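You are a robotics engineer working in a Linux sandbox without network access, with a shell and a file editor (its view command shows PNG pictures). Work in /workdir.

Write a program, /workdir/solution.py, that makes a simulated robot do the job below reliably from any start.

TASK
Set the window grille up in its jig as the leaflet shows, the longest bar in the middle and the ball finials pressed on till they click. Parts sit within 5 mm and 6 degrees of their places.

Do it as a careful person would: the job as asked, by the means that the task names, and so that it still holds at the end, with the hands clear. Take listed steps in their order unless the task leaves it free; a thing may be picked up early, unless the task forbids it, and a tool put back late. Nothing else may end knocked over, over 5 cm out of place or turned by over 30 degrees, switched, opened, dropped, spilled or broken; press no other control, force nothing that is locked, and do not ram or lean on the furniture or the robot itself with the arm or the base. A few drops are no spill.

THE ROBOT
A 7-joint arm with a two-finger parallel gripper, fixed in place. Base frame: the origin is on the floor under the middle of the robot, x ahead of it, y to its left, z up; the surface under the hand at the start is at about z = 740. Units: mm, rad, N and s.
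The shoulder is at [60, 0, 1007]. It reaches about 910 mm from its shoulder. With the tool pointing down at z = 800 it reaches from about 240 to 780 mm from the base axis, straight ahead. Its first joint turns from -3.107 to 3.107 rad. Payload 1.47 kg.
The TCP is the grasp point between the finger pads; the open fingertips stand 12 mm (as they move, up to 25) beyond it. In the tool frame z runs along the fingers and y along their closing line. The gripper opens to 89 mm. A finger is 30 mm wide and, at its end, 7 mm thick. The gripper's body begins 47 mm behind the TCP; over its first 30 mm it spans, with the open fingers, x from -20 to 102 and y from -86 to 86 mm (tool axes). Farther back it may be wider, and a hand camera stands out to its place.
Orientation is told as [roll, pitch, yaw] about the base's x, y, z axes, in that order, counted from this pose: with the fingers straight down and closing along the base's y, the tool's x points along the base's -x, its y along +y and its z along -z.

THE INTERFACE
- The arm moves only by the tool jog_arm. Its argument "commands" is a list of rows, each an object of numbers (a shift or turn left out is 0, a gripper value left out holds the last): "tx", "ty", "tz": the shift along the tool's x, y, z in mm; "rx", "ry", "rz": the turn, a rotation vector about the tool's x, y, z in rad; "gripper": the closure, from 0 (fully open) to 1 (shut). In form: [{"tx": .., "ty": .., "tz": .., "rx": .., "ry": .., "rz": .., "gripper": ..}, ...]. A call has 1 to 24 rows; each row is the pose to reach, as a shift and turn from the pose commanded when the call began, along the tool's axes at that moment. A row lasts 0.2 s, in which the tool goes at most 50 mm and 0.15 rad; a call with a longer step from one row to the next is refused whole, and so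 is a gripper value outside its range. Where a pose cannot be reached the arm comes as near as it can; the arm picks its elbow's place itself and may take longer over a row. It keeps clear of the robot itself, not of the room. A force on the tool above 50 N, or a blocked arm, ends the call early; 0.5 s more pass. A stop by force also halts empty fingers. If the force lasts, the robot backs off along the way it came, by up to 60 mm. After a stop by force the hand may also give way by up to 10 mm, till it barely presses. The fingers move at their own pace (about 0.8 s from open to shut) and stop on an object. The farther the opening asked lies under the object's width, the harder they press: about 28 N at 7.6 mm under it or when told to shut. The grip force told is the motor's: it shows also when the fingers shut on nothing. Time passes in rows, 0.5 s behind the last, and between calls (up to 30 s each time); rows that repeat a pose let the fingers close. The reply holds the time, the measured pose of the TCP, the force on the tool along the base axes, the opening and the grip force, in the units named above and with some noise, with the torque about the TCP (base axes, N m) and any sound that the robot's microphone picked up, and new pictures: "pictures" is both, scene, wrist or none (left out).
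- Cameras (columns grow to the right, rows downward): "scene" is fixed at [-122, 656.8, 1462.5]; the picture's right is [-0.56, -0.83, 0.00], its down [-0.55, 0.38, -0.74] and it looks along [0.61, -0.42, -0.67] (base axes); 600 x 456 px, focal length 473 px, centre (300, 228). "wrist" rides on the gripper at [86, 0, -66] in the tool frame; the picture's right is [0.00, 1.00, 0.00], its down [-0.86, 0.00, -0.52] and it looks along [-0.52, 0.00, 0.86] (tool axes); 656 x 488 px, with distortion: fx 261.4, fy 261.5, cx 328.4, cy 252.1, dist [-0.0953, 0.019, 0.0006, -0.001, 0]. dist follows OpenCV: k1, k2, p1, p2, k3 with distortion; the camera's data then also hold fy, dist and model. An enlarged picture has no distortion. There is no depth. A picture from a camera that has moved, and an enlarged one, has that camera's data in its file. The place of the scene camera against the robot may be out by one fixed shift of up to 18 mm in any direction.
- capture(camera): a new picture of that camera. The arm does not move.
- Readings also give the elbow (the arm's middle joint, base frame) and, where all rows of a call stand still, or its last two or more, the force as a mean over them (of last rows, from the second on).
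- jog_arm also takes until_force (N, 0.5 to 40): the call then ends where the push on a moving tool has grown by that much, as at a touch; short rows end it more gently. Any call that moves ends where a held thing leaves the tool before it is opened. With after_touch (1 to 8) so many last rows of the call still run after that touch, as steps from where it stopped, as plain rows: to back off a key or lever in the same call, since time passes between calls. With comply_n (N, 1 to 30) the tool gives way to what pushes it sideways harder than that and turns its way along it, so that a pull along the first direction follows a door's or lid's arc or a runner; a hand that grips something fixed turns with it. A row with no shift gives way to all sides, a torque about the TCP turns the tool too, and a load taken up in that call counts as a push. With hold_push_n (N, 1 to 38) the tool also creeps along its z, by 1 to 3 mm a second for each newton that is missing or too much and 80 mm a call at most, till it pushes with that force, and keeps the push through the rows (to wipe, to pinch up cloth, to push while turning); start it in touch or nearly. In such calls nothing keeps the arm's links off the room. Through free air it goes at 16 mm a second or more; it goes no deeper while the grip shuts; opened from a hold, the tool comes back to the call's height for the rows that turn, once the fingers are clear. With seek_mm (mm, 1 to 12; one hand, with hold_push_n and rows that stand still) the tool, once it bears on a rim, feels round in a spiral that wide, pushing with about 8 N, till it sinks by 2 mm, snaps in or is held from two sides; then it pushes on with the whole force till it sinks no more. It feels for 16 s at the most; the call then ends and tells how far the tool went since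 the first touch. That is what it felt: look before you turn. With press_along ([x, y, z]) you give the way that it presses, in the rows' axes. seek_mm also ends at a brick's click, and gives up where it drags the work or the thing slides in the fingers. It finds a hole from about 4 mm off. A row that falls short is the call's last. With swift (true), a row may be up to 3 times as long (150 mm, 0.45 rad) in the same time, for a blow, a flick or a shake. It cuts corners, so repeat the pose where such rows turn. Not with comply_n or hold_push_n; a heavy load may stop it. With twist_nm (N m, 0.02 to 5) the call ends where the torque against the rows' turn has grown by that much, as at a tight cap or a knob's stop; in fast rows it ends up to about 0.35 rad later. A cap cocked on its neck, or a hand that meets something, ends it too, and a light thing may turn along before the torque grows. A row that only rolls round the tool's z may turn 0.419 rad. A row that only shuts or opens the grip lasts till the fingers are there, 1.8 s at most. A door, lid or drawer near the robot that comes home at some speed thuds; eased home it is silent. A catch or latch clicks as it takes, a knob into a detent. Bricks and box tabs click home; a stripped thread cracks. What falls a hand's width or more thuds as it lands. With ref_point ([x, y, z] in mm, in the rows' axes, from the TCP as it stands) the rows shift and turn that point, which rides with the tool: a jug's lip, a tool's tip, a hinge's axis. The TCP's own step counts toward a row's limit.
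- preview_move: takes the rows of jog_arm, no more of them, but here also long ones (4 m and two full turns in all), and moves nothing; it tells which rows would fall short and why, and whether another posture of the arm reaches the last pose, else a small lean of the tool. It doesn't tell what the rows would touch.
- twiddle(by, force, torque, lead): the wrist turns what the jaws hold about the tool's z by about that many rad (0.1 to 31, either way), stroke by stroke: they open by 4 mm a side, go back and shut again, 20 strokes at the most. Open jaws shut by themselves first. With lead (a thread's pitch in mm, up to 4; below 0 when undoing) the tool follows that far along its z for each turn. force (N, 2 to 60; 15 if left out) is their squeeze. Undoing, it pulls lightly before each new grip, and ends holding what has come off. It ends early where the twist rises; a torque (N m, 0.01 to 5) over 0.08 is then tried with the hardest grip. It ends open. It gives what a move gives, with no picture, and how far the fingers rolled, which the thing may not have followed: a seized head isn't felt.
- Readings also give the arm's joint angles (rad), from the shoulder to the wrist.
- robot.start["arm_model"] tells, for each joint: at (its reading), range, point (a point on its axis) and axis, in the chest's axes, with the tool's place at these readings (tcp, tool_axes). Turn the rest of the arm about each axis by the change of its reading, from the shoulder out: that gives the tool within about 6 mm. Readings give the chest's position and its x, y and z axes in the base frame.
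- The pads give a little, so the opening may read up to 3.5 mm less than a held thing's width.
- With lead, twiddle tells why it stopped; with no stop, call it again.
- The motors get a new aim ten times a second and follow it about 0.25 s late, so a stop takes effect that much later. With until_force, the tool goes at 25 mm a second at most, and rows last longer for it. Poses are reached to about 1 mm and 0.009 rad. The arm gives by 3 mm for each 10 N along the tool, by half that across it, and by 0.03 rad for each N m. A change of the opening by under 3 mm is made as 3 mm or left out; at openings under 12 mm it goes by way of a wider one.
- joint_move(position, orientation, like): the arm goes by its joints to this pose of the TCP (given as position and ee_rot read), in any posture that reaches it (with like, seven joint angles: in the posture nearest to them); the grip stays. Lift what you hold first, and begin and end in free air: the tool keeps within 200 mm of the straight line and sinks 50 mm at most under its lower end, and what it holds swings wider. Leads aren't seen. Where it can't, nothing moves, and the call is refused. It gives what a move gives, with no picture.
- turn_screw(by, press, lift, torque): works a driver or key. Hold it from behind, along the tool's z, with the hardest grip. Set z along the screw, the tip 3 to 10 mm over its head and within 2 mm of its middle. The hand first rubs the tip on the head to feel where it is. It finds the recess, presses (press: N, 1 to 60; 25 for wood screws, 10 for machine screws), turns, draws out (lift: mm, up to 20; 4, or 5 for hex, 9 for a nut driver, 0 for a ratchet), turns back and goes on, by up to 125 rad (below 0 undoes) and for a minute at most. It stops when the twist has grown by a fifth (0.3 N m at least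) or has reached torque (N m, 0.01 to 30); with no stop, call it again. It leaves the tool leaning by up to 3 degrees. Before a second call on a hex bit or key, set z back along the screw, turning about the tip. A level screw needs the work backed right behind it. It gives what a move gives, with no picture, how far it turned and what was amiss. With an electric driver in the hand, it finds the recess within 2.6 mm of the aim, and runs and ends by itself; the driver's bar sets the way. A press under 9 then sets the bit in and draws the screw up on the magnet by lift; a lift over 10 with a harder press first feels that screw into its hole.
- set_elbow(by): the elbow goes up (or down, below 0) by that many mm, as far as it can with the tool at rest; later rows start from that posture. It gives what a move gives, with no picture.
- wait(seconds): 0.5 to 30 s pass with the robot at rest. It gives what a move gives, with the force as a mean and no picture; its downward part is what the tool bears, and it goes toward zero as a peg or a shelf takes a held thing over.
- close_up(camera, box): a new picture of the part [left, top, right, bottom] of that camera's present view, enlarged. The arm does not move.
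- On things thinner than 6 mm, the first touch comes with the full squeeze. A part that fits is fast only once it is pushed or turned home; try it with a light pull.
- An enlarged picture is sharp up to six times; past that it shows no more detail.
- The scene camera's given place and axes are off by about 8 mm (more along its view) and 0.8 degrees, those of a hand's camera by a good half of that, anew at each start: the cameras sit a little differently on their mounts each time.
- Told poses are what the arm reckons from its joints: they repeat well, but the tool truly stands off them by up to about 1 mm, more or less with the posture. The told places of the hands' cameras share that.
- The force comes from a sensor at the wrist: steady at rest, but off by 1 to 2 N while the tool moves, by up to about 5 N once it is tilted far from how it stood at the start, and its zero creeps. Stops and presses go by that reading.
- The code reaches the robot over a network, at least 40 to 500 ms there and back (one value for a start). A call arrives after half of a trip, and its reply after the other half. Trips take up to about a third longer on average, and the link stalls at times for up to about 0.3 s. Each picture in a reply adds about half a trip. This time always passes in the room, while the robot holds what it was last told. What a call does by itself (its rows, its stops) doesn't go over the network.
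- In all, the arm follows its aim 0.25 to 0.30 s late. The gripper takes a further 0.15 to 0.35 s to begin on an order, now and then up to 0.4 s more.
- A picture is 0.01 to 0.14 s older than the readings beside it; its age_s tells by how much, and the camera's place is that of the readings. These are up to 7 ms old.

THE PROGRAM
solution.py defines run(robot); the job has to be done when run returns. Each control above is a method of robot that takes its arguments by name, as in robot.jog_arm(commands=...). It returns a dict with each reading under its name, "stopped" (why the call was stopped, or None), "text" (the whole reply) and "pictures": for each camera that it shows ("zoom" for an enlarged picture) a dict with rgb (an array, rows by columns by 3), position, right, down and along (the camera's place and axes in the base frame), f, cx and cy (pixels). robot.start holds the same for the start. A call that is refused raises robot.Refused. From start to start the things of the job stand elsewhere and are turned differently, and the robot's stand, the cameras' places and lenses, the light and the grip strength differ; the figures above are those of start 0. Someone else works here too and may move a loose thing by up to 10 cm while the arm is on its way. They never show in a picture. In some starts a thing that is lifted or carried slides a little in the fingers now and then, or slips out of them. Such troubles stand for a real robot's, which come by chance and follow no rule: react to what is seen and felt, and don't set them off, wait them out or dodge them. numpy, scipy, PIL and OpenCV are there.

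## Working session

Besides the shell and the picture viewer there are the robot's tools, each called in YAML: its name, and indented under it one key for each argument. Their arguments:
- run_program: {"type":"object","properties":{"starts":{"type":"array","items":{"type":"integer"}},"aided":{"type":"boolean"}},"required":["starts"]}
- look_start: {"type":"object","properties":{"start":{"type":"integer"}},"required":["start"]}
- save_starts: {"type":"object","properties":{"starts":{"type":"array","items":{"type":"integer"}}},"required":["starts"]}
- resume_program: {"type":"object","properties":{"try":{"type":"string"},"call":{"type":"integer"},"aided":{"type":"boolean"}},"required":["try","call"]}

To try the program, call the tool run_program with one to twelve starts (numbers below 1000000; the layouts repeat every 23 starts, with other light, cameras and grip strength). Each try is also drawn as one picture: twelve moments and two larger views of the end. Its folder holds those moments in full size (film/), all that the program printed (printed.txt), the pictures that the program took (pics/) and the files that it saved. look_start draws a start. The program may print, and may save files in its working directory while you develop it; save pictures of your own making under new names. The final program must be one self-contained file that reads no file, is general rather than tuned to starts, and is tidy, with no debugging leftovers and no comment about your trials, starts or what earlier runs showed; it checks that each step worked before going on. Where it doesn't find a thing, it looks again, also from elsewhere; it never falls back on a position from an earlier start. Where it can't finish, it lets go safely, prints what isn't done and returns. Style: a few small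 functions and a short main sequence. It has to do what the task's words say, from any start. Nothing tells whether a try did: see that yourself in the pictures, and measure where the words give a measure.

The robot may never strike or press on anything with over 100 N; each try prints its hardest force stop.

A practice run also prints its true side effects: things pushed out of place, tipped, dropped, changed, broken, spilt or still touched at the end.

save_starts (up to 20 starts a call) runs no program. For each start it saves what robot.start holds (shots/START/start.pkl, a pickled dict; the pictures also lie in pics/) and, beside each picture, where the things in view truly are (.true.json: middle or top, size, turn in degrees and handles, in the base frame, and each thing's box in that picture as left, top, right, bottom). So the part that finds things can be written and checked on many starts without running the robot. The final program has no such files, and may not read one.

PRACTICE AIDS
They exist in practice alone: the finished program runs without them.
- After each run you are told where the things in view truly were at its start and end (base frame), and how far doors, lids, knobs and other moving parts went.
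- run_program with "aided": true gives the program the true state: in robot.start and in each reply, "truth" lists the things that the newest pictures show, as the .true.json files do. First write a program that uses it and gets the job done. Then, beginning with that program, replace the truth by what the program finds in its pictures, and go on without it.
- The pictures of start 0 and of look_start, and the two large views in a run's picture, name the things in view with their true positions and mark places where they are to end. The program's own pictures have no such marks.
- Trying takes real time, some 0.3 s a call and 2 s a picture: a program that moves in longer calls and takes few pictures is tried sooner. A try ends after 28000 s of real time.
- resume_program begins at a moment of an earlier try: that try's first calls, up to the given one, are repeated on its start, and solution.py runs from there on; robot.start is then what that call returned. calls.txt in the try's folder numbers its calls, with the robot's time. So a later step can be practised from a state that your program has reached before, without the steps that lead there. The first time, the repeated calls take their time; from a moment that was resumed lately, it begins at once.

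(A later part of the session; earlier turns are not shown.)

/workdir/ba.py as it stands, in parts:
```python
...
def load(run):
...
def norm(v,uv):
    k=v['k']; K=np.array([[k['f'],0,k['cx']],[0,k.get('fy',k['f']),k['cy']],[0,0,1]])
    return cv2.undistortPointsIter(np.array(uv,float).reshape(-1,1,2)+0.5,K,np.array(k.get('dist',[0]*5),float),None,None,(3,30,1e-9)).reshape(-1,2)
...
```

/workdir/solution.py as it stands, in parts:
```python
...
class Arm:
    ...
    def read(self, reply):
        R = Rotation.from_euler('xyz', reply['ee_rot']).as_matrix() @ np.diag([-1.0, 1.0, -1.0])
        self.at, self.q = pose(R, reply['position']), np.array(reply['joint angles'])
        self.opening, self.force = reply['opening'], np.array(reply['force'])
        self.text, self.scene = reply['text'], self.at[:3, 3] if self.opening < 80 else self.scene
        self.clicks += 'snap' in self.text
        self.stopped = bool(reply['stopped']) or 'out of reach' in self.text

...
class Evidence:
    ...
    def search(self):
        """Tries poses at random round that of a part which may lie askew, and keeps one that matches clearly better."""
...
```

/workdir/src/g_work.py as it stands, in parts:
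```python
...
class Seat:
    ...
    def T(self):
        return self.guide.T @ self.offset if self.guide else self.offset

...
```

```bash
cd /workdir && cat src/e_spot.py; cat hooks.py
```

```text
# ---------------------------------------------------------------- spotting things in several pictures

class Hull:
    """How far the views agree that a colour fills the points of a region, from -1 to 1."""

    def __init__(self, views, weights, colour, wood, low, high, cell):
        self.views, self.region, self.images, self.levels = views, (low, high, cell), [], {}
        for view, weight in zip(views, weights):
            likeness = view.likeness(colour, wood)
            self.images.append(np.int16(1000 * np.dstack([np.minimum(likeness, 1.5 * likeness) * weight, weight])))

    def level(self, z):
        if z not in self.levels:
            total = sum(np.float32(view.onto(image, *self.region, z)) for view, image in zip(self.views, self.images))
            self.levels[z] = np.maximum(total[..., 0] / np.maximum(total[..., 1], 1000), -1)
        return self.levels[z]


@functools.cache
def stencil(kind, rest):
    """Points in a thing and points around it as it rests on the bench, on a few levels."""
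    T, gap = kind.rests[rest], 1.6 * kind.cell
    if kind is LEAFLET:
        rises, across = np.arange(0, 200, 18), np.arange(-195, 200, 30)
        front, sides = grid([-10, -18, -26], across, [0]), grid([0], [-240, -225, 225, 240], rises)
        return apply(T, grid([0], across, rises)).round(), np.r_[front, apply(T, sides)].round()
    skin = apply(T, kind.shape.skin)
    low, high = skin.min(0), skin.max(0)
    bottom = max(low[2], JIG_TOP * (high[2] > 100))
    heights = np.arange(3 * ((high[2] - 1) // 3), bottom, -3 * np.ceil((high[2] - bottom) / 24))
    points = grid(*(np.arange(low[k] - 2 * gap, high[k] + 2 * gap, kind.cell / 3) for k in (0, 1)),
                  np.r_[heights[0] + 9 * np.arange(1, 3), heights])
    points = np.random.default_rng(0).permutation(points)[:60000]
    solid = kind.shape.holds(apply(inverse(T), points))
    away = cKDTree(skin).query(points, distance_upper_bound=2 * gap)[0]
    return points[solid][:160], points[~solid & (away > gap) & (away < 2 * gap)][:160]


def spot(kind, hull, height, allowed):
    """Scores and poses for things of this kind in their rests; allowed tells at which places they can be."""
    low, _, cell = hull.region
    found = []
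    for rest, T in enumerate(kind.rests):
        inner, outer = stencil(kind, rest)
        points = np.r_[inner, outer]
        heights, storey = np.unique(points[:, 2], return_inverse=True)
        radii = np.linalg.norm(points[:, :2], axis=1)
        pad, core = int(radii.max() / cell) + 2, radii[:len(inner)].argmin()
        volume = np.pad([hull.level(height + z) for z in heights], ((0, 0), (pad, pad), (pad, pad)))
        near = np.ones((2 * int(max(radii[core], kind.shape.size / 16) / cell + 1) + 1,) * 2)
        cells = np.argwhere(cv2.dilate(hull.level(height + inner[core, 2]), near) > 0.2)
        cells = cells[allowed(low + cells * cell)]
        starts = (cells + pad) @ [volume.shape[2], 1]
        yaws = np.linspace(0, 360, int(4 * radii.max() / cell), endpoint=False)
        scores = np.zeros((len(yaws), len(cells)), 'f4')
        for yaw, score in zip(yaws, scores):
            x, y, _ = np.round(apply(turn('z', yaw), points) / cell).astype(int).T
            steps = (storey * volume.shape[1] + x) * volume.shape[2] + y
            likely = volume.ravel()[steps[:20, None] + starts].mean(0) > 0.1
            values = volume.ravel()[steps[:, None] + starts[likely]]
            score[likely] = values[:len(inner)].mean(0) - values[len(inner):].clip(0).mean(0)
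        found += [(score - 0.03 * rest, shift(*low + at * cell, height) @ turn('z', yaws[k]) @ T)
                  for score, k, at in zip(scores.max(0), scores.argmax(0), cells) if score > 0.1]
    return found


def rummage(kind, hull, height, allowed):
    """Like spot, for a part that may lie at any slant: draws poses at random and improves the best of them."""
    luck, shape, (low, _, cell) = np.random.default_rng(0), kind.shape, hull.region
    levels = [hull.level(height + z) for z in np.arange(0, shape.size + 50, cell)]
    volume, corner = np.pad(np.dstack(levels), 1, constant_values=-1), np.r_[low, height] - cell
    filled = corner + cell * np.argwhere(volume > 0.5)
    filled = filled[allowed(filled[:, :2])]
    if not len(filled):
        return []
    centre, extent = (shape.low + shape.high) / 2, shape.high - shape.low
    cloud = luck.uniform(shape.low - 4 * cell, shape.high + 4 * cell, (6000, 3))
    solid, away = shape.holds(cloud), shape.tree.query(cloud)[0] / cell
    inner, outer = cloud[solid] - centre, cloud[~solid & (away > 1.6) & (away < 3.2)] - centre
    play = np.r_[6 / np.linalg.norm(extent * (1 - np.eye(3)), axis=1), np.sqrt(extent) / 3]

    def score(poses, count):
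        cells = np.round((apply(poses, np.r_[inner[:count], outer[:count]]) - corner) / cell).astype(int)
        values = volume[tuple(cells.clip(0, np.array(volume.shape) - 1).T)]
        return values[:count].mean(0) - values[count:].clip(0).mean(0)

    poses = pose(Rotation.from_quat(luck.normal(size=(40000, 4))).as_matrix(), luck.choice(filled, 40000))
    poses = poses @ pose(p=-luck.choice(inner, 40000))
    poses = poses[np.argsort(-np.concatenate([score(batch, 20) for batch in np.split(poses, 20)]))[:250]]
    scores = score(poses, 70)
    for wild in np.geomspace(2.5, 0.3, 300):
        jolts = luck.normal(0, wild * play, (len(poses), 6))
        tries = poses @ pose(matrix(jolts[:, :3]), jolts[:, 3:])
        better = (values := score(tries, 70)) > scores
        poses[better], scores[better] = tries[better], values[better]
    return list(zip(scores, poses @ shift(*-centre)))


def clash(a, b):
    """Whether two things would take up the same room."""
    if np.linalg.norm(a.place - b.place) > a.shape.size + b.shape.size:
        return False
    points = apply(inverse(b.T), a.points[:200])
    margin = 2 * a.kind.cell
    return np.mean(b.shape.tree.query(points, distance_upper_bound=margin)[0] < margin) > 0.3


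class Bench:
    """What is known of the workplace: the bench itself, and the things that are fixed, loose or mounted."""

    def __init__(self, views, height):
        sheet = ((250, -400), (700, 600), 6, height)
        tints = np.concatenate([v.onto(v.tint, *sheet)[v.onto(v.uncovered(), *sheet) > 0.99] for v in views])
        self.wood = np.median(tints[np.abs(tints - np.median(tints, 0))[:, 0] < 0.12], 0)
        self.mount, self.height = np.eye(4), height
        self.fixtures, self.loose, self.mounted, self.mistakes = [], [], [], []
        self.find_top(views)

    @property
    def things(self):
        return self.fixtures + self.loose + self.mounted

    def terrain(self, more=(), without=()):
        return Terrain([thing for thing in self.things + list(more) if thing not in without], self.height)

    def hazards(self, *more):
        """The terrain with all that may be there though it is not known to be."""
        unsure = any(self.missing(kind) for kind in BARS)
        racks = [Thing(GRILLE, thing.T) for thing in self.fixtures if thing.kind is BAR_RACK and unsure]
        return self.terrain([*more, *racks, *self.mistakes[-4:]])

    def around(self, thing):
        return [other for other in self.things if other is not thing]

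    def gauge(self, views, felt=None):
        """Finds out how the camera sits on the hand and where exactly the bench's top is, and what stands on it."""
        self.mount, self.height = calibrate(views, self.wood, felt or self.height, felt)
        self.fixtures, self.loose = [], []
        for view in views:
            view.T = view.told @ self.mount
        self.find_top(views)
        self.find(views)

    def find_top(self, views):
        """Maps how far each place lies inside the bench's edge."""
        weights = [view.uncovered() * self.sharpness(view) for view in views]
        hull = Hull(views, weights, 'wood', self.wood, MAP_LOW, MAP_HIGH, 5.0)
        wood = cv2.medianBlur((hull.level(self.height) > 0.15).astype('u1'), 7)
        wood = cv2.morphologyEx(wood, cv2.MORPH_OPEN, cv2.getStructuringElement(cv2.MORPH_ELLIPSE, (11, 11)))
        outlines = cv2.findContours(wood, cv2.RETR_EXTERNAL, cv2.CHAIN_APPROX_SIMPLE)[0]
        if not outlines:
            raise Trouble('no bench is to be seen')
        corners = cv2.boxPoints(cv2.minAreaRect(max(outlines, key=cv2.contourArea))).round().astype('i4')
        self.top = 5 * cv2.distanceTransform(cv2.fillConvexPoly(0 * wood, corners, 1), cv2.DIST_L2, 5)

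    def sharpness(self, view):
        return np.minimum(500 ** 2 / ((view.floor_points(self.height) - view.eye) ** 2).sum(2), 1).astype('f4')

    def cells(self, places):
        cells = np.clip(np.round((places[..., :2] - MAP_LOW) / 5), 0, np.array(self.top.shape) - 1).astype(int)
        return cells[..., 0], cells[..., 1]

    def inset(self, places):
        return self.top[self.cells(places)]

    def dismiss(self, thing):
        """Strikes off a thing that turned out not to be there."""
        (self.loose if thing.kind.grips else self.fixtures).remove(thing)
        self.mistakes.append(thing)

    def free_rests(self, kind, shoulder):
        """Ways for a part to lie on the clearest patches of the bench that are not behind the jig, best first."""
        free, rests = (self.top > 0).astype('u1'), []
        for thing in self.things:
            for far in (1, 1.15, 1.3, 1.45) if thing.kind is JIG else [1]:
                free[self.cells(shoulder + (thing.points - shoulder) * far)] = 0
        room = (5 * cv2.distanceTransform(free, cv2.DIST_L2, 5)).clip(0, 90)
        places = np.insert(MAP_LOW + 20 * np.argwhere(free[::4, ::4]), 2, self.height, 1)
        for T, yaw in itertools.product([T for T in kind.rests if Thing(kind, T).foot[2] < 1], range(0, 360, 30)):
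            part = Thing(kind, turn('z', yaw) @ shift(*-Thing(kind, T).middle[:2]) @ T)
            clear = room[self.cells(places[:, None] + part.points[:60])].min(1)
            merit = clear - ((np.linalg.norm((places - shoulder)[:, :2], axis=1) - 480) / 22) ** 2 - 1e3 * (clear < 15)
            for _ in range(3):
                best = merit.argmax()
                rests.append((merit[best], Thing(kind, shift(*places[best]) @ part.T)))
                merit[np.linalg.norm(places - places[best], axis=1) < 100] = -np.inf
        return [rest for merit, rest in sorted(rests, key=lambda entry: -entry[0]) if merit > -100]

    def hindrance(self, thing, way, terrain, shoulder):
        """How near a thing comes to the others, the bench's edge and the end of the arm's reach if shifted this way."""
        depths, goal = terrain.depths(thing.points + 3 * UP + np.linspace(way / 4, way, 4)[:, None]), thing.middle + way
        beyond = max(np.linalg.norm((goal - shoulder)[:2]) - 660, 0)
        return (depths > 0).mean((0, 1)) @ [5, 1, 1, 1, 1] + (self.inset(goal) < 60) + beyond / 20

    def missing(self, kind):
        return STOCK[kind] - sum(thing.kind is kind for thing in self.things)

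    def find(self, views, scene=None):
        """Looks in the views for all that is missing; round the scene of a mishap parts may lie at any slant."""
        cells = np.argwhere(self.top)
        low, high = MAP_LOW + 5 * cells.min(0), MAP_LOW + 5 * cells.max(0)
        for colour, kinds in itertools.groupby(filter(self.missing, STOCK), lambda kind: kind.colour):
            known, kinds = [thing for thing in self.things if thing.kind.colour != 'pale'], list(kinds)
            weights = (view.uncovered(known) * self.sharpness(view)
                       * (colour == 'paper' or self.inset(view.floor_points(self.height)) > 5) for view in views)
            hull = Hull(views, weights, colour, self.wood, low, high, min(kind.cell for kind in kinds))
            for kind in kinds:
                (self.loose if kind.grips else self.fixtures).extend(self.best(kind, hull, scene))
            del hull
            self.leave_out_leaflet()

    def leave_out_leaflet(self):
        """Strikes the patch under and behind the leaflet off the map of the bench."""
        patch = grid(np.arange(-10, 400, 3), np.arange(-240, 240, 3), [0])
        for leaflet in (thing for thing in self.fixtures if thing.kind is LEAFLET):
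            self.top[self.cells(leaflet.place + apply(turn('z', heading(leaflet.T[:3, 2])), patch))] = 0

    def possible(self, places):
        return (self.inset(places) > 8) & (np.hypot(*places.T) < 1100)

    def best(self, kind, hull, scene):
        """The likeliest things of one kind, as many as are missing, told by their colour and then by their edges."""
        taken = [thing for thing in self.things if (thing.kind.colour == 'pale') == (kind.colour == 'pale')]
        mistakes, count, rated = [thing for thing in self.mistakes if thing.kind is kind], self.missing(kind), []
        found = spot(kind, hull, self.height, self.possible)
        if scene is not None and kind.grips:
            slanted = rummage(kind, hull, self.height, lambda places: self.possible(places) & (
                np.linalg.norm(places - scene[:2], axis=1) < 150 + kind.shape.size))
            found += [(score - (0.1 if len(mistakes) % 2 else 0.35), T) for score, T in slanted]
        for score, T in sorted(found, key=lambda entry: -entry[0]):
            thing = Thing(kind, T)
            if len(rated) == count + 2 + len(mistakes) or (score < 0.25 and kind.grips):
                break
            if not any(clash(thing, other) for other in taken):
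                taken.append(Thing(kind, T))
                yaw = min(25, np.degrees(2.6 * kind.cell / kind.shape.size))
                views = sorted(hull.views, key=lambda view: view.remoteness(thing))[:5]
                match = fit(thing, views, self.things, (0.7 * kind.cell, 0.7 * kind.cell, 1.5), (0.5, 0.5, yaw))
                rated.append((score + match - 0.25 * sum(clash(thing, other) for other in mistakes), thing))
        return [thing for _, thing in sorted(rated, key=lambda entry: -entry[0])[:count]]


# ---- development hooks (not part of the final program)
import os, pickle, time, traceback
os.makedirs('dev', exist_ok=True)
_log = open('dev/log.txt', 'w', buffering=1); _S = dict(t=0, n=0, pic=0, truth=None, depth=0, calls=0, fitter=None, quiet=0)
np.set_printoptions(suppress=True, precision=1, linewidth=200)
def L(*a): print(f"{_S['calls']:4d} {_S['t']:6.0f} {time.process_time():4.0f}", ' ' * _S['depth'], *a, file=_log)
def _rel(T):
    f = _S['fitter']; j = [t for t in f.bench.fixtures if t.kind is JIG] if f and f.bench else []
    return inverse(j[0].T) @ T if j else T
def _p(T): return str(_rel(T)[:3, 3])
def _draw(view, things, others):
    im = np.clip(view.rgb, 0, 255).astype('u1')
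    for t in things:
        P, _ = outline(t, view, [o for o in others if o is not t], 500)
        for p in (view.project(P) if len(P) else []): cv2.circle(im, (int(round(p[0] * 16)), int(round(p[1] * 16))), 8, (0, 255, 0), -1, cv2.LINE_AA, 4)
    return im
class _Spy:
    def __init__(s, robot): s.r = robot; s.start = robot.start; s.Refused = robot.Refused
    def __getattr__(s, name):
        def call(**k):
            try: r = getattr(s.r, name)(**k)
            except s.Refused as e: L('REFUSED', name, e); raise
            _S['calls'] += 1; _S['t'] = r.get('t', _S['t'])
            if r.get('truth'): _S['truth'] = r['truth']
            if r.get('stopped') or 'heard' in r['text'] or 'out of reach' in r['text']:
                L('  ~', name, str(r.get('stopped')).replace('stopped in ', '').replace('the force on the tool ', 'F ')[:24], *[x[:60] for x in r['text'].split('\n') if 'heard' in x or 'reach' in x], 'z', r['position'][2], 'F', r['force'], 'op', r['opening'])
                if name == 'joint_move' or 'reach' in r['text']: _S['watch'] = 7; L('  !', str(r.get('stopped')), k if name == 'joint_move' else '')
            if _S.get('watch'): _S['watch'] -= 1; L('  !', name, r.get('position'), r.get('ee_rot'), r.get('joint angles'))
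            return r
        return call
def _err(thing):
    tr = [(np.subtract(thing.middle, u['centre']), u) for u in _S['truth'] or [] if thing.kind.name.replace(' bar', '') in u['name']]
    if not tr: return ''
    e, u = min(tr, key=lambda x: np.linalg.norm(x[0]))
    return f"e={e} tilt {u.get('tilt')}" if np.linalg.norm(e) < 25 else ''
_fit = fit
def fit(thing, views, others, shifts, turns, frame=None):
    T0 = thing.T; m = _fit(thing, views, others, shifts, turns, frame); axes = np.eye(3)
    if _S['quiet']: _S.get('ms', []).append(m); return m
    _S['n'] += 1; d = axes.T @ (thing.place - T0[:3, 3]); r = np.degrees(axes.T @ rotvec(thing.T[:3, :3] @ T0[:3, :3].T))
    if shifts[0] != 3 and turns[2] != 0.1:
        L(f"fit#{_S['n']} {thing.kind.name} m={m:.2f} d={d} r={r}", _err(thing))
        cv2.imwrite(f"dev/f{_S['n']:04d}.jpg", np.hstack([_draw(v, [thing], others) for v in views[-2:]])[..., ::-1])
    pickle.dump(dict(kind=thing.kind.name, T0=T0, T=thing.T, views=[v.id for v in views], others=[(o.kind.name, o.T) for o in others], shifts=shifts, turns=turns, frame=frame, m=m, truth=_S['truth']), open(f"dev/f{_S['n']:04d}.pkl", 'wb'))
    return m
_weigh = Evidence.weigh
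def _w(e):
    T0 = e.thing.T; _S['quiet'] += 1; c = _weigh(e); _S['quiet'] -= 1
    d, r = e.thing.place - T0[:3, 3], np.degrees(np.arccos(min(1, T0[:3, 2] @ e.thing.T[:3, 2])))
    if np.linalg.norm(d) > 8 or r > 15: L('weigh moved', d, round(r))
    L(f'credit {c:.2f} up {e.thing.T[2, 2]:.2f}'); fit(Thing(e.thing.kind, e.thing.T), e.views, e.others, (1, 1, 1), (0.2, 0.2, 0.2)); return c
Evidence.weigh = _w
_vi = View.__init__
def _view(self, picture, tool, opening, mount=np.eye(4)):
    _vi(self, picture, tool, opening, mount); _S['pic'] += 1; self.id = _S['pic']
    pickle.dump((dict(picture, rgb=cv2.imencode('.jpg', picture['rgb'], [1, 97])[1]), tool, opening, mount), open(f'dev/v{self.id:04d}.pkl', 'wb'))
View.__init__ = _view
def _wrap(cls, name, before=None, after=None, quiet=0):
    old = getattr(cls, name)
    def new(self, *a, **k):
        if before: L(name, before(self, *a, **k))
        _S['depth'] += 1; _S['quiet'] += quiet
        try: r = old(self, *a, **k)
        except Trouble as e: L('TROUBLE in', name, e); raise
        finally: _S['depth'] -= 1; _S['quiet'] -= quiet
        if after: L(name, '->', after(self, r))
        return r
    setattr(cls, name, new)
def _hand(T): T = _rel(T); return f'{T[:3,3]} yaw {heading(np.cross(UP, T[:3,1])):.0f} tilt {np.degrees(np.arcsin(T[2,0])):.0f}'
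def _state(f): 
    b = f.bench; return dict(wood=b.wood, mount=b.mount, height=b.height, top=b.top.astype('f2'), q=f.arm.q, **{n: [(t.kind.name, t.T, t.examined) for t in getattr(b, n)] for n in ('fixtures', 'loose', 'mounted')})
def _save(f, seat, *a, **k):
    pickle.dump(_state(f), open(f"dev/s{_S['calls']:04d}.pkl", 'wb')); return f'==== {seat.kind.name} {_p(seat.T)}'
_wrap(Bench, 'best', None, lambda b, r: ' '.join(f'{t.kind.name} {t.middle.round()}' for t in r), 1)
_wrap(Fitter, 'survey', lambda f, **k: _count('survey'))
_wrap(Fitter, 'install', _save)
_wrap(Fitter, 'examine', lambda f, t: f'{t.kind.name} {_p(t.T)}', lambda f, r: r)
_wrap(Fitter, 'plans', None, lambda f, r: f'{len(r)} best {r[0][0]:.1f} held {r[0][2].held[:3,3]}' if r else 'none')
_wrap(Fitter, 'take', lambda f, t, h, T, q: f'{t.kind.name} {_hand(T)}', lambda f, r: f'op {f.arm.opening} held {f.hold.held[:3,3]}')
_wrap(Fitter, 'put', lambda f, s: '')
_wrap(Fitter, 'lower', lambda f, T, e: _hand(T), lambda f, r: f'{r} {_p(f.arm.at)} F {f.arm.force}')
_wrap(Fitter, 'press', None, lambda f, r: r)
_wrap(Fitter, 'lay_down', lambda f: '')
_wrap(Fitter, 'blocker', lambda f, t: '', lambda f, r: r.kind.name)
_wrap(Fitter, 'trace', lambda f, t, s: '', lambda f, r: r)
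_wrap(Fitter, 'feel_down', lambda f: '')
_wrap(Fitter, 'drag', lambda f, t: _p(t.T), lambda f, r: _hand(f.arm.at) + str(f.arm.force))
_wrap(Arm, 'rub', lambda a, w, **k: f'{w} {k} {a.at[:3,3]}', lambda a, r: f'{a.at[:3,3]} F {a.force}')
_wrap(Fitter, 'feel_bench', lambda f: f'seen {f.bench.height:.1f} mount {f.bench.mount[:3,3]}', lambda f, r: f'{r:.1f}')
_wrap(Bench, 'gauge', None, lambda b, r: f'{b.height:.1f} mount {b.mount[:3,3]}')
_tr, _sw = Arm.trail, Arm.swing
def _trail(a, poses):
    t, q = _S['t'], a.q; _tr(a, poses); L(f"trail {len(poses)} rows {_S['t'] - t:.1f}s off {np.linalg.norm(a.at[:3, 3] - a.aim[:3, 3]):.1f} op {a.opening}")
def _swing(a, q, *x):
    if x: L('subswing', x, *np.round(a.q, 2).tolist(), '->', *np.round(q, 2).tolist())
    d = np.abs(q - a.q).max(); _sw(a, q, *x)
    if len(a.load): L(f'loaded swing {d:.2f} op {a.opening}')
Arm.trail, Arm.swing = _trail, _swing
_wrap(Fitter, 'review', lambda f, r: str(r))
_wrap(Fitter, 'find_urgent', None, lambda f, r: [(t.kind.name, _p(t.T)) for t in f.urgent])
_wrap(Fitter, 'sits', lambda f, t, s: '', lambda f, r: r)
class _Stop(Exception): pass
_CFG = eval(open('/workdir/dev.cfg').read())
def _drop(f, where):
    p = _CFG.get('drop', {}).get(_START, {}).get(f.part.kind.name.split()[-1], 0)
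    if _luck.random() < p / 2 and _S.get('drops', 0) < _CFG.get('maxdrops', 9):
        _S['drops'] = _S.get('drops', 0) + 1
        if f.part.kind in BARS: f.arm.aim = f.arm.at; f.arm.jog(f.arm.aim @ turn('y', _luck.choice([-12, 12])))
        L('DROP', f.part.kind.name, where, _p(f.arm.at)); f.arm.set_fingers(f.hold.width + 25); f.arm.pause(); f.arm.set_fingers(0); raise Trouble('dropped for a test')
_go = Pilot.go
def _go2(a, T, q, terrain):
    f = _S['fitter']
    if not f.part: return _go(a, T, q, terrain)
    _drop(f, 'lift'); sw = a.swing
    tr = a.trail
    def trail(poses):
        k = int(_luck.integers(1, max(len(poses) if _luck.random() < 0.3 else min(len(poses), 8), 2))); tr(poses[:k]); _drop(f, 'way')
        if len(poses[k:]): tr(poses[k:])
    if _START in _CFG.get('drop', {}): a.trail = trail
    try: _go(a, T, q, terrain)
    finally: a.__dict__.pop('trail', None)
Pilot.go = _go2
def _count(name):
    _S[name] = _S.get(name, 0) + 1
    if _S[name] > _CFG[name]: raise _Stop(name)
    return ''
_wrap(Fitter, 'recover', lambda f: _count('recover'))
def _chk(f, *v):
    _S['h0'] = f.hold.held; _S['ms'] = []; _S['n'] += 1
    pickle.dump(dict(kind=f.part.kind.name, T0=f.arm.at @ f.hold.held, at=f.arm.at, views=[x.id for x in v], others=[], truth=_S['truth']), open(f"dev/f{_S['n']:04d}.pkl", 'wb'))
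_ch = Fitter.check_hold
def _check(f, *v):
    _chk(f, *v); _S['quiet'] += 1
    try: _ch(f, *v)
    finally:
        _S['quiet'] -= 1; h0, h = _S['h0'], inverse(f.arm.at) @ f.part.T
        L(f"hold#{_S['n']} m={'/'.join(f'{m*100:.0f}' for m in _S['ms'])} d={(h - h0)[:3, 3]} r={np.degrees(rotvec(h[:3, :3] @ h0[:3, :3].T))} op={f.arm.opening}", _err(f.part))
        cv2.imwrite(f"dev/f{_S['n']:04d}.jpg", np.hstack([_draw(x.carried(f.arm.at), [f.part], []) for x in v])[..., ::-1])
Fitter.check_hold = _check
_fi = Fitter.__init__
def _init(self, robot): _fi(self, robot); _S['fitter'] = self
Fitter.__init__ = _init
_run = run
def _resume(robot):
    d, n = open('/workdir/resume.txt').read().split(); d = f'/workdir/runs/{d}/dev'; n = int(n)
    st, b = pickle.load(open(f'{d}/start.pkl', 'rb')), pickle.load(open(f'{d}/s{n:04d}.pkl', 'rb')); _S['calls'] = n
    now = dict(robot.start); robot.start = st; K = {k.name: k for k in STOCK}
    def init(self, r):
        _init(self, r); self.arm.read(now); self.arm.aim = self.arm.at
        B = self.bench = Bench.__new__(Bench); B.mistakes = []
        B.wood, B.mount, B.height, B.top = b['wood'], b['mount'], b['height'], b['top'].astype('f4')
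        for name in ('fixtures', 'loose', 'mounted'):
            setattr(B, name, [Thing(K[k], T) for k, T, _ in b[name]])
            for t, (_, _, e) in zip(getattr(B, name), b[name]): t.examined = e
        done = list(B.mounted); inst = self.install
        self.take_stock = lambda: None; self.make_room = lambda: None; sv = self.survey
        def first(): self.survey = sv
        self.survey = first
        def install(seat, **k):
            if not done: return inst(seat, **k)
            seat.part = done.pop(0); return seat.part
        self.install = install
    Fitter.__init__ = init
def run(robot):
    cv2.setNumThreads(1)
    if robot.start['t'] > 1: _resume(robot)
    global _START, _luck, build
    _START = int(os.getcwd().split('start')[-1].split('_')[0]); L('start', _START, os.getcwd()); _luck = np.random.default_rng(_START + 100 + _CFG.get('seed', 0))
    pickle.dump({k: v for k, v in robot.start.items()}, open('dev/start.pkl', 'wb'))
    try: _run(_Spy(robot))
    except _Stop as e: L('STOP', e)
    except Exception: L(traceback.format_exc()); print('CRASH', traceback.format_exc()[-300:])
    import resource; L('end', resource.getrusage(0).ru_maxrss // 1000, 'MB')
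```

```bash
cd /workdir && for d in runs/03[0-9]_start* runs/04*_start*; do [ -f $d/dev/log.txt ] && grep -H "held thing" $d/dev/log.txt | cut -c1-170; done | head -90
```

```text
runs/033_start38/dev/log.txt: 684   1344  149      ~ jog_arm row 5: the held thing le z 950.3 F [0.0, 0.0, -0.7] op 0.0
runs/033_start39/dev/log.txt: 688   1201  167      ~ jog_arm row 3: the held thing le z 1025.2 F [0.8, 0.0, -1.4] op 0.0
runs/033_start39/dev/log.txt:1153   1989  230      ~ jog_arm row 3: the held thing le z 865.2 F [0.1, -0.5, -1.1] op 0.0
runs/033_start39/dev/log.txt:1574   2656  285      ~ jog_arm row 1: the held thing le z 793.6 F [-2.0, -1.6, -1.8] op 0.0
runs/033_start40/dev/log.txt: 790   1684  158      ~ jog_arm row 3: the held thing le z 863.6 F [1.1, -0.9, -0.4] op 0.0
runs/033_start42/dev/log.txt: 433    848  128      ~ jog_arm row 3: the held thing le z 973.5 F [-1.2, 0.4, 0.2] op 0.0
runs/033_start43/dev/log.txt: 434    859  129      ~ jog_arm row 3: the held thing le z 974.0 F [0.0, 0.0, 0.1] op 0.0
runs/033_start43/dev/log.txt: 764   1439  179      ~ jog_arm row 3: the held thing le z 876.0 F [-0.7, 0.6, 0.0] op 0.0
runs/033_start43/dev/log.txt: 892   1668  207      ~ jog_arm row 3: the held thing le z 877.7 F [0.0, -1.4, -1.0] op 0.0
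runs/033_start43/dev/log.txt:1549   2819  280      ~ jog_arm row 4: the held thing le z 837.4 F [-0.5, 0.0, -0.1] op 0.0
runs/033_start43/dev/log.txt:1718   3103  305      ~ jog_arm row 14: the held thing l heard: thud z 971.1 F [-1.4, 0.9, -0.3] op 0.0
runs/034_start48/dev/log.txt: 533   1099  142      ~ jog_arm row 3: the held thing le z 1001.0 F [-0.1, 0.1, -0.6] op 0.0
runs/034_start48/dev/log.txt: 925   1861  194      ~ jog_arm row 7: the held thing le heard: thud z 1065.3 F [0.1, 0.6, -0.4] op 0.0
runs/034_start48/dev/log.txt:1450   2814  266      ~ joint_move the held thing left the  z 848.3 F [-0.3, 0.1, -0.3] op 0.0
runs/034_start48/dev/log.txt:1606   3099  289      ~ jog_arm row 3: the held thing le z 835.8 F [0.4, -0.3, -0.2] op 0.0
runs/034_start48/dev/log.txt:1705   3270  299      ~ jog_arm row 11: the held thing l z 839.8 F [0.3, -0.1, 0.0] op 0.0
runs/034_start48/dev/log.txt:1887   3612  330      ~ jog_arm row 2: the held thing le z 793.0 F [0.7, -0.2, -0.3] op 0.0
runs/035_start46/dev/log.txt: 412    746  143      ~ jog_arm row 3: the held thing le z 969.7 F [0.5, -0.5, -0.8] op 0.0
runs/035_start46/dev/log.txt: 669   1153  188      ~ jog_arm row 3: the held thing le z 993.3 F [0.2, -0.5, -0.8] op 0.0
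runs/035_start46/dev/log.txt: 933   1561  231      ~ jog_arm row 5: the held thing le z 927.9 F [0.2, -0.7, -0.7] op 0.0
runs/035_start53/dev/log.txt: 622   1080  144      ~ jog_arm row 3: the held thing le z 877.4 F [-0.9, 1.0, 0.8] op 0.0
runs/035_start53/dev/log.txt:1107   1932  228      ~ jog_arm row 19: the held thing l z 864.5 F [0.3, 0.5, 0.2] op 0.0
runs/035_start55/dev/log.txt:1406   2263  221      ~ jog_arm row 3: the held thing le z 787.9 F [0.6, -0.7, 0.2] op 0.0
runs/035_start57/dev/log.txt: 410    820  116     ~ jog_arm row 3: the held thing le z 836.7 F [-2.7, 0.2, -2.0] op 0.0
runs/035_start57/dev/log.txt: 952   1808  174      ~ jog_arm row 13: the held thing l z 864.2 F [-0.9, 0.4, 0.4] op 0.0
runs/035_start57/dev/log.txt:1184   2252  219      ~ jog_arm row 12: the held thing l z 845.0 F [-0.7, 2.0, -0.1] op 19.5
runs/035_start57/dev/log.txt:1362   2563  246      ~ jog_arm row 10: the held thing l z 853.9 F [-1.0, 1.1, 0.0] op 0.0
runs/035_start58/dev/log.txt: 628   1134  143      ~ jog_arm row 5: the held thing le z 877.0 F [-0.6, 0.5, -0.5] op 0.0
runs/035_start58/dev/log.txt: 828   1496  185      ~ jog_arm row 3: the held thing le z 873.3 F [-0.6, -0.2, -1.6] op 0.0
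runs/037_start57/dev/log.txt:1801   3310   71      ~ jog_arm row 3: the held thing le z 837.3 F [-1.9, -0.5, -0.1] op 0.0
runs/037_start57/dev/log.txt:1886   3451   82      ~ joint_move the held thing left the  heard: thud z 914.3 F [-1.9, 7.2, -5.3] op 0.0
runs/040_start60/dev/log.txt: 422    797  132      ~ jog_arm row 3: the held thing le z 975.6 F [0.4, 0.1, -0.4] op 0.0
runs/040_start60/dev/log.txt: 614   1104  158      ~ jog_arm row 14: the held thing l z 974.7 F [0.4, 0.7, 0.1] op 0.0
runs/040_start60/dev/log.txt:1580   2699  267      ~ jog_arm row 3: the held thing le z 836.1 F [1.4, -0.2, 1.6] op 0.0
runs/040_start63/dev/log.txt: 938   1530  180      ~ jog_arm row 9: the held thing le heard: thud z 978.6 F [0.1, -0.2, 0.3] op 0.0
runs/040_start63/dev/log.txt:1154   1849  215      ~ jog_arm row 7: the held thing le z 840.1 F [0.3, -0.2, 0.3] op 0.0
runs/040_start63/dev/log.txt:1281   2047  244      ~ jog_arm row 17: the held thing l z 842.3 F [0.0, -0.3, 0.4] op 0.0
runs/040_start66/dev/log.txt: 699   1197  153      ~ jog_arm row 1: the held thing le z 802.0 F [-0.1, -0.6, 0.4] op 0.0
runs/040_start66/dev/log.txt:1269   2078  245      ~ jog_arm row 12: the held thing l z 837.5 F [-0.4, 0.3, -0.6] op 0.0
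runs/040_start66/dev/log.txt:1529   2476  291      ~ jog_arm row 3: the held thing le z 838.3 F [0.0, 0.0, -0.1] op 0.0
runs/040_start66/dev/log.txt:1606   2581  301      ~ jog_arm row 3: the held thing le z 838.7 F [-0.7, 0.4, -0.1] op 0.0
runs/040_start66/dev/log.txt:1688   2692  313      ~ jog_arm row 6: the held thing le heard: thud z 905.4 F [-0.9, -0.4, -0.8] op 0.0
runs/040_start69/dev/log.txt: 417    793  133      ~ jog_arm row 3: the held thing le z 974.3 F [0.7, 0.9, 0.5] op 0.0
runs/040_start69/dev/log.txt: 598   1087  162      ~ jog_arm row 3: the held thing le z 975.5 F [0.0, 1.3, 0.1] op 0.0
runs/040_start69/dev/log.txt: 955   1660  209      ~ jog_arm row 6: the held thing le heard: thud z 941.3 F [-0.4, 0.9, 0.7] op 0.0
runs/040_start69/dev/log.txt:1517   2638  296      ~ jog_arm row 3: the held thing le z 835.6 F [-0.6, 1.3, -0.3] op 0.0
runs/041_start74/dev/log.txt:1189   1916  220      ~ jog_arm row 6: the held thing le z 887.4 F [0.7, -0.3, -0.1] op 0.0
runs/041_start75/dev/log.txt:1031   1894  214      ~ jog_arm row 3: the held thing le z 836.6 F [-0.5, -0.2, 0.6] op 0.0
```

```bash
cd /workdir && cat > rollstat.py <<'EOF'
import re,glob,pickle,numpy as np
out=[]
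for p in sorted(glob.glob('runs/0[2-4]*_start*/dev/log.txt')):
    lines=open(p).read().split('\n'); d=p[:-8]
    S=sorted(glob.glob(d+'/s0*.pkl')+glob.glob(d+'/s1*.pkl'))
    if not S: continue
    b=pickle.load(open(S[0],'rb'))
    J=[t[1] for t in b['fixtures'] if t[0]=='jig'][0]
    def inset(x):
        w=J[:3,:3]@x+J[:3,3]
        c=np.clip(np.round((w[:2]-LOW)/5),0,np.array(b['top'].shape)-1).astype(int); return float(b['top'][c[0],c[1]])
    import solution; LOW=solution.MAP_LOW
    last=None;pend=None
    for l in lines:
        m=re.search(r' take (\w+(?: bar)?) \[([^\]]*)\]',l)
        if m:
            x=np.array(m.group(2).split(),float)
            if pend and pend[0]==m.group(1):
                out.append((pend[0],d[5:16],np.linalg.norm((x-pend[1])[:2]),inset(pend[1]),inset(x),pend[1][2],(x-pend[1])[:2].round()))
            pend=None; last=(m.group(1),x)
        if 'TROUBLE in take' in l and ('slipped' in l): pend=last
    if pend: out.append((pend[0],d[5:16],999,inset(pend[1]),0,pend[1][2],0))
for o in sorted(out,key=lambda o:o[:2]):
    if o[0] in('sleeve','ring','finial'): print(*[round(v) if isinstance(v,float) else v for v in o])
EOF
cp solution.py /tmp/sol_keep.py; ./build.sh >/dev/null; OMP_NUM_THREADS=1 python rollstat.py; cat build.sh
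```

```text
finial 025_start16 7 85 85 27 [-7.  2.]
finial 029_start18 32 165 135 28 [13. 29.]
finial 033_start39 17 95 85 30 [15.  8.]
finial 034_start48 48 175 190 28 [-46. -16.]
finial 035_start55 22 330 310 35 [ 13. -18.]
finial 037_start57 15 81 81 31 [-15.   0.]
finial 040_start60 12 110 115 27 [-10.  -6.]
finial 040_start66 71 109 88 30 [68. 22.]
finial 040_start66 19 88 105 32 [  8. -17.]
finial 040_start69 11 63 67 29 [-11.  -2.]
finial 041_start75 345 35 170 29 [ 319. -132.]
ring 028_start36 234 295 270 57 [ 208. -107.]
ring 029_start18 3 185 190 56 [-1. -3.]
ring 033_start39 119 145 50 70 [-72.  94.]
ring 033_start40 4 205 210 56 [-3. -2.]
sleeve 033_start43 254 343 266 68 [242.  77.]
sleeve 033_start43 240 266 340 69 [-228.  -74.]
sleeve 035_start53 294 193 81 69 [-271.  114.]
sleeve 035_start58 244 39 228 67 [-149. -194.]
#!/bin/bash
# usage: build.sh [extra dev files]
cd /workdir; export LC_ALL=C
cat src/*.py "$@" > solution.py && python solution.py && wc -l solution.py
```

```bash
cd /workdir && cat > edgestat.py <<'EOF'
import re,glob,pickle,numpy as np, solution
LOW=solution.MAP_LOW
seen={}
for d in sorted(glob.glob('runs/0[2-4]*_start*/dev')):
    S=sorted(glob.glob(d+'/s0*.pkl'))
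    if not S: continue
    n=int(d.split('start')[1].split('/')[0].split('_')[0])
    b=pickle.load(open(S[0],'rb'))
    if len(b['loose'])<20: continue
    def inset(w):
        c=np.clip(np.round((w[:2]-LOW)/5),0,np.array(b['top'].shape)-1).astype(int); return float(b['top'][c[0],c[1]])
    seen[n%23]=(d,sorted((round(inset(T[:3,3])),k) for k,T,_ in b['loose'] if inset(T[:3,3])<100))
for k in sorted(seen): print(k,*seen[k])
EOF
OMP_NUM_THREADS=1 python edgestat.py; sed -n 1,200p lib.py | head -80
```

```text
0 runs/040_start69/dev [(53, 'ring'), (63, 'finial'), (70, 'finial'), (74, 'finial')]
1 runs/041_start70/dev [(42, 'finial'), (56, 'sleeve'), (70, 'finial'), (95, 'finial')]
2 runs/041_start71/dev [(45, 'finial'), (45, 'ring'), (55, 'sleeve'), (75, 'finial'), (80, 'finial'), (80, 'finial')]
3 runs/041_start72/dev [(42, 'finial'), (46, 'ring'), (53, 'finial'), (63, 'sleeve'), (84, 'ring')]
4 runs/041_start73/dev [(50, 'finial'), (50, 'finial'), (70, 'ring'), (90, 'finial')]
5 runs/041_start74/dev [(53, 'finial'), (95, 'sleeve')]
6 runs/041_start75/dev [(35, 'finial'), (75, 'finial'), (75, 'ring')]
7 runs/035_start53/dev [(42, 'finial'), (70, 'sleeve'), (81, 'ring'), (81, 'sleeve')]
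8 runs/035_start54/dev [(32, 'finial'), (35, 'sleeve'), (67, 'finial'), (95, 'finial')]
9 runs/035_start55/dev [(40, 'finial'), (55, 'sleeve'), (65, 'ring'), (90, 'finial')]
10 runs/035_start56/dev [(40, 'ring'), (60, 'finial'), (80, 'sleeve'), (90, 'finial')]
11 runs/035_start57/dev [(39, 'sleeve'), (46, 'ring'), (70, 'ring'), (77, 'finial'), (77, 'finial')]
12 runs/035_start58/dev [(42, 'sleeve'), (49, 'ring'), (53, 'finial'), (56, 'finial')]
13 runs/035_start59/dev [(20, 'medium bar'), (45, 'sleeve'), (70, 'sleeve'), (75, 'ring'), (90, 'finial'), (90, 'finial')]
14 runs/040_start60/dev [(60, 'finial'), (60, 'sleeve')]
15 runs/040_start61/dev [(65, 'finial'), (80, 'sleeve'), (90, 'ring')]
16 runs/040_start62/dev [(35, 'finial'), (45, 'ring'), (65, 'finial'), (90, 'finial'), (95, 'finial')]
17 runs/040_start63/dev [(45, 'finial'), (80, 'finial')]
18 runs/040_start64/dev [(50, 'finial'), (50, 'ring'), (65, 'finial'), (65, 'sleeve')]
19 runs/040_start65/dev [(46, 'finial'), (53, 'ring'), (63, 'finial')]
20 runs/040_start66/dev [(42, 'ring'), (70, 'finial'), (70, 'ring'), (77, 'finial')]
21 runs/041_start67/dev [(45, 'finial'), (55, 'ring'), (70, 'finial'), (90, 'ring')]
22 runs/041_start68/dev [(42, 'finial'), (49, 'sleeve'), (53, 'finial'), (53, 'sleeve'), (74, 'finial')]
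import pickle,time,sys,glob
for f in ('a_geom','b_shapes','bb_parts','c_arm','d_vision','e_spot','f_plan','g_work','h_main'):
    try: src=open(f'/workdir/src/{f}.py').read()
    except FileNotFoundError: continue
    exec(compile(src,f,'exec'))
np.set_printoptions(suppress=True,precision=2,linewidth=170)
def draw(view,things,others=(),S=1,crop=None):
    im=cv2.resize(np.clip(view.rgb,0,255).astype('u1'),None,fx=S,fy=S,interpolation=cv2.INTER_CUBIC)
    allp=[]
    for t in things:
        P,_=outline(t,view,[o for o in others if o is not t])
        if not len(P): continue
        for p in (view.project(P)+.5)*S-.5: cv2.circle(im,(int(round(p[0]*16)),int(round(p[1]*16))),12,(0,255,0),-1,cv2.LINE_AA,4); allp.append(p)
    if crop and allp:
        c=(np.min(allp,0)+np.max(allp,0))/2; im=cv2.getRectSubPix(im,crop,(float(int(c[0]))+.5,float(int(c[1]))+.5))
    return im
def tile(ims,cols,out):
    h=max(i.shape[0] for i in ims); w=max(i.shape[1] for i in ims)
    ims=[np.pad(i,((0,h-i.shape[0]),(0,w-i.shape[1]),(0,0))) for i in ims]; ims+=[ims[0]*0]*(-len(ims)%cols)
    cv2.imwrite(out,np.vstack([np.hstack(ims[i:i+cols]) for i in range(0,len(ims),cols)])[...,::-1])
def oldlog(run,mount):
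    st,log=pickle.load(open(f'runs/{run}/log.pkl','rb')); V={}; L=st
    for i,(tag,r) in enumerate(log):
        if 'position' in r: L=r
        T=pose(Rotation.from_euler('xyz',L['ee_rot']).as_matrix()@np.diag([-1.,1,-1]),L['position'])
        for c,k in r['pictures'].items():
            if k['rgb'].shape[1]==656: V[i]=View(k,T,L['opening'],mount); V[i].truth=r.get('truth')
    return st,V
KINDS={k.name:k for k in [*STOCK,TENON]}
def restore(st,b):
    class R: pass
    r=R(); r.start=st; f=Fitter(r); B=f.bench=Bench.__new__(Bench); B.mistakes=[]
    B.wood,B.mount,B.height,B.top=b['wood'],b['mount'],b['height'],b['top'].astype('f4')
    for n in ('fixtures','loose','mounted'):
        setattr(B,n,[Thing(KINDS[k],T) for k,T,_ in b[n]])
    return f
def loadview(run,i):
    p,tool,op,mount=pickle.load(open(f'runs/{run}/dev/v{i:04d}.pkl','rb')); return View(dict(p,rgb=cv2.imdecode(p['rgb'],1)),tool,op,mount)
def loadfit(run,n):
    d=pickle.load(open(f'runs/{run}/dev/f{n:04d}.pkl','rb')); d['V']=[loadview(run,i) for i in d['views']]
    d['O']=[Thing(KINDS[k],T) for k,T in d['others']]; d['thing']=Thing(KINDS[d['kind']],d['T0']); return d
def terr(d,t):
    tr=[np.subtract(t.middle,u['centre']) for u in d['truth'] or [] if t.kind.name.replace(' bar','') in u['name']]
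    return min(tr,key=np.linalg.norm) if tr else None
def dry(run,n):
    """Fitter with a robot that only pretends to move"""
    st=pickle.load(open(f'runs/{run}/dev/start.pkl','rb')); b=pickle.load(open(f'runs/{run}/dev/s{n:04d}.pkl','rb')); f=restore(st,b); a=f.arm
    for nm in ('fixtures','loose','mounted'):
        for t,(_,_,e) in zip(getattr(f.bench,nm),b[nm]): t.examined=e
    def setq(q): a.q=q; a.at=a.aim=a.kin.forward(q[None])[0][0]
    def jog(T,*x,**k):
        q=a.q
        for s in np.linspace(0,1,6)[1:]:
            w=inverse(a.at)@T; q,ok=a.kin.follow((a.at@pose(matrix(rotvec(w[:3,:3])*s),w[:3,3]*s))[None],q[None]); q=q[0]
        setq(q)
        if not ok[0]: print('jog short')
        return True
    a.jog=jog; a.swing=setq; a.set_fingers=lambda w:setattr(a,'opening',w); a.pause=lambda *x:None; a.view=lambda *x:None; setq(b['q']); a.setq=setq
    return f
def surveys(run):
    ids=sorted(int(f[-8:-4]) for f in glob.glob(f'runs/{run}/dev/v*.pkl'))
    full=[i for i in ids if 'dist' in pickle.load(open(f'runs/{run}/dev/v{i:04d}.pkl','rb'))[0]]
    return np.split(full,np.where(np.diff(full)>1)[0]+1)
def hull_of(b,V,colour,cell=3.0,known=None):
    cells=np.argwhere(b.top); low,high=MAP_LOW+5*cells.min(0),MAP_LOW+5*cells.max(0)
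    known=[t for t in b.things if t.kind.colour!='pale'] if known is None else known
    return Hull(V,[v.uncovered(known)*b.sharpness(v)*(b.inset(v.floor_points(b.height))>5) for v in V],colour,b.wood,low,high,cell)
def distinct(kind,found,n=4):
    out=[]
    for s,T in sorted(found,key=lambda e:-e[0]):
        t=Thing(kind,T)
        if not any(clash(t,o) for _,o in out): out.append((s,t))
        if len(out)==n: break
    return out
import json
def picview(run,name,mount=np.eye(4),opening=89):
    p=json.load(open(f'runs/{run}/pics/{name}.json')); p['rgb']=cv2.imread(f'runs/{run}/pics/{name}.png')[...,::-1].copy()
    st=pickle.load(open('runs/029_start25/dev/start.pkl','rb'))
    at=pose(Rotation.from_euler('xyz',st['ee_rot']).as_matrix()@np.diag([-1.,1,-1]),st['position'])
    cam=inverse(at)@camera_pose(st['pictures']['wrist'])
```

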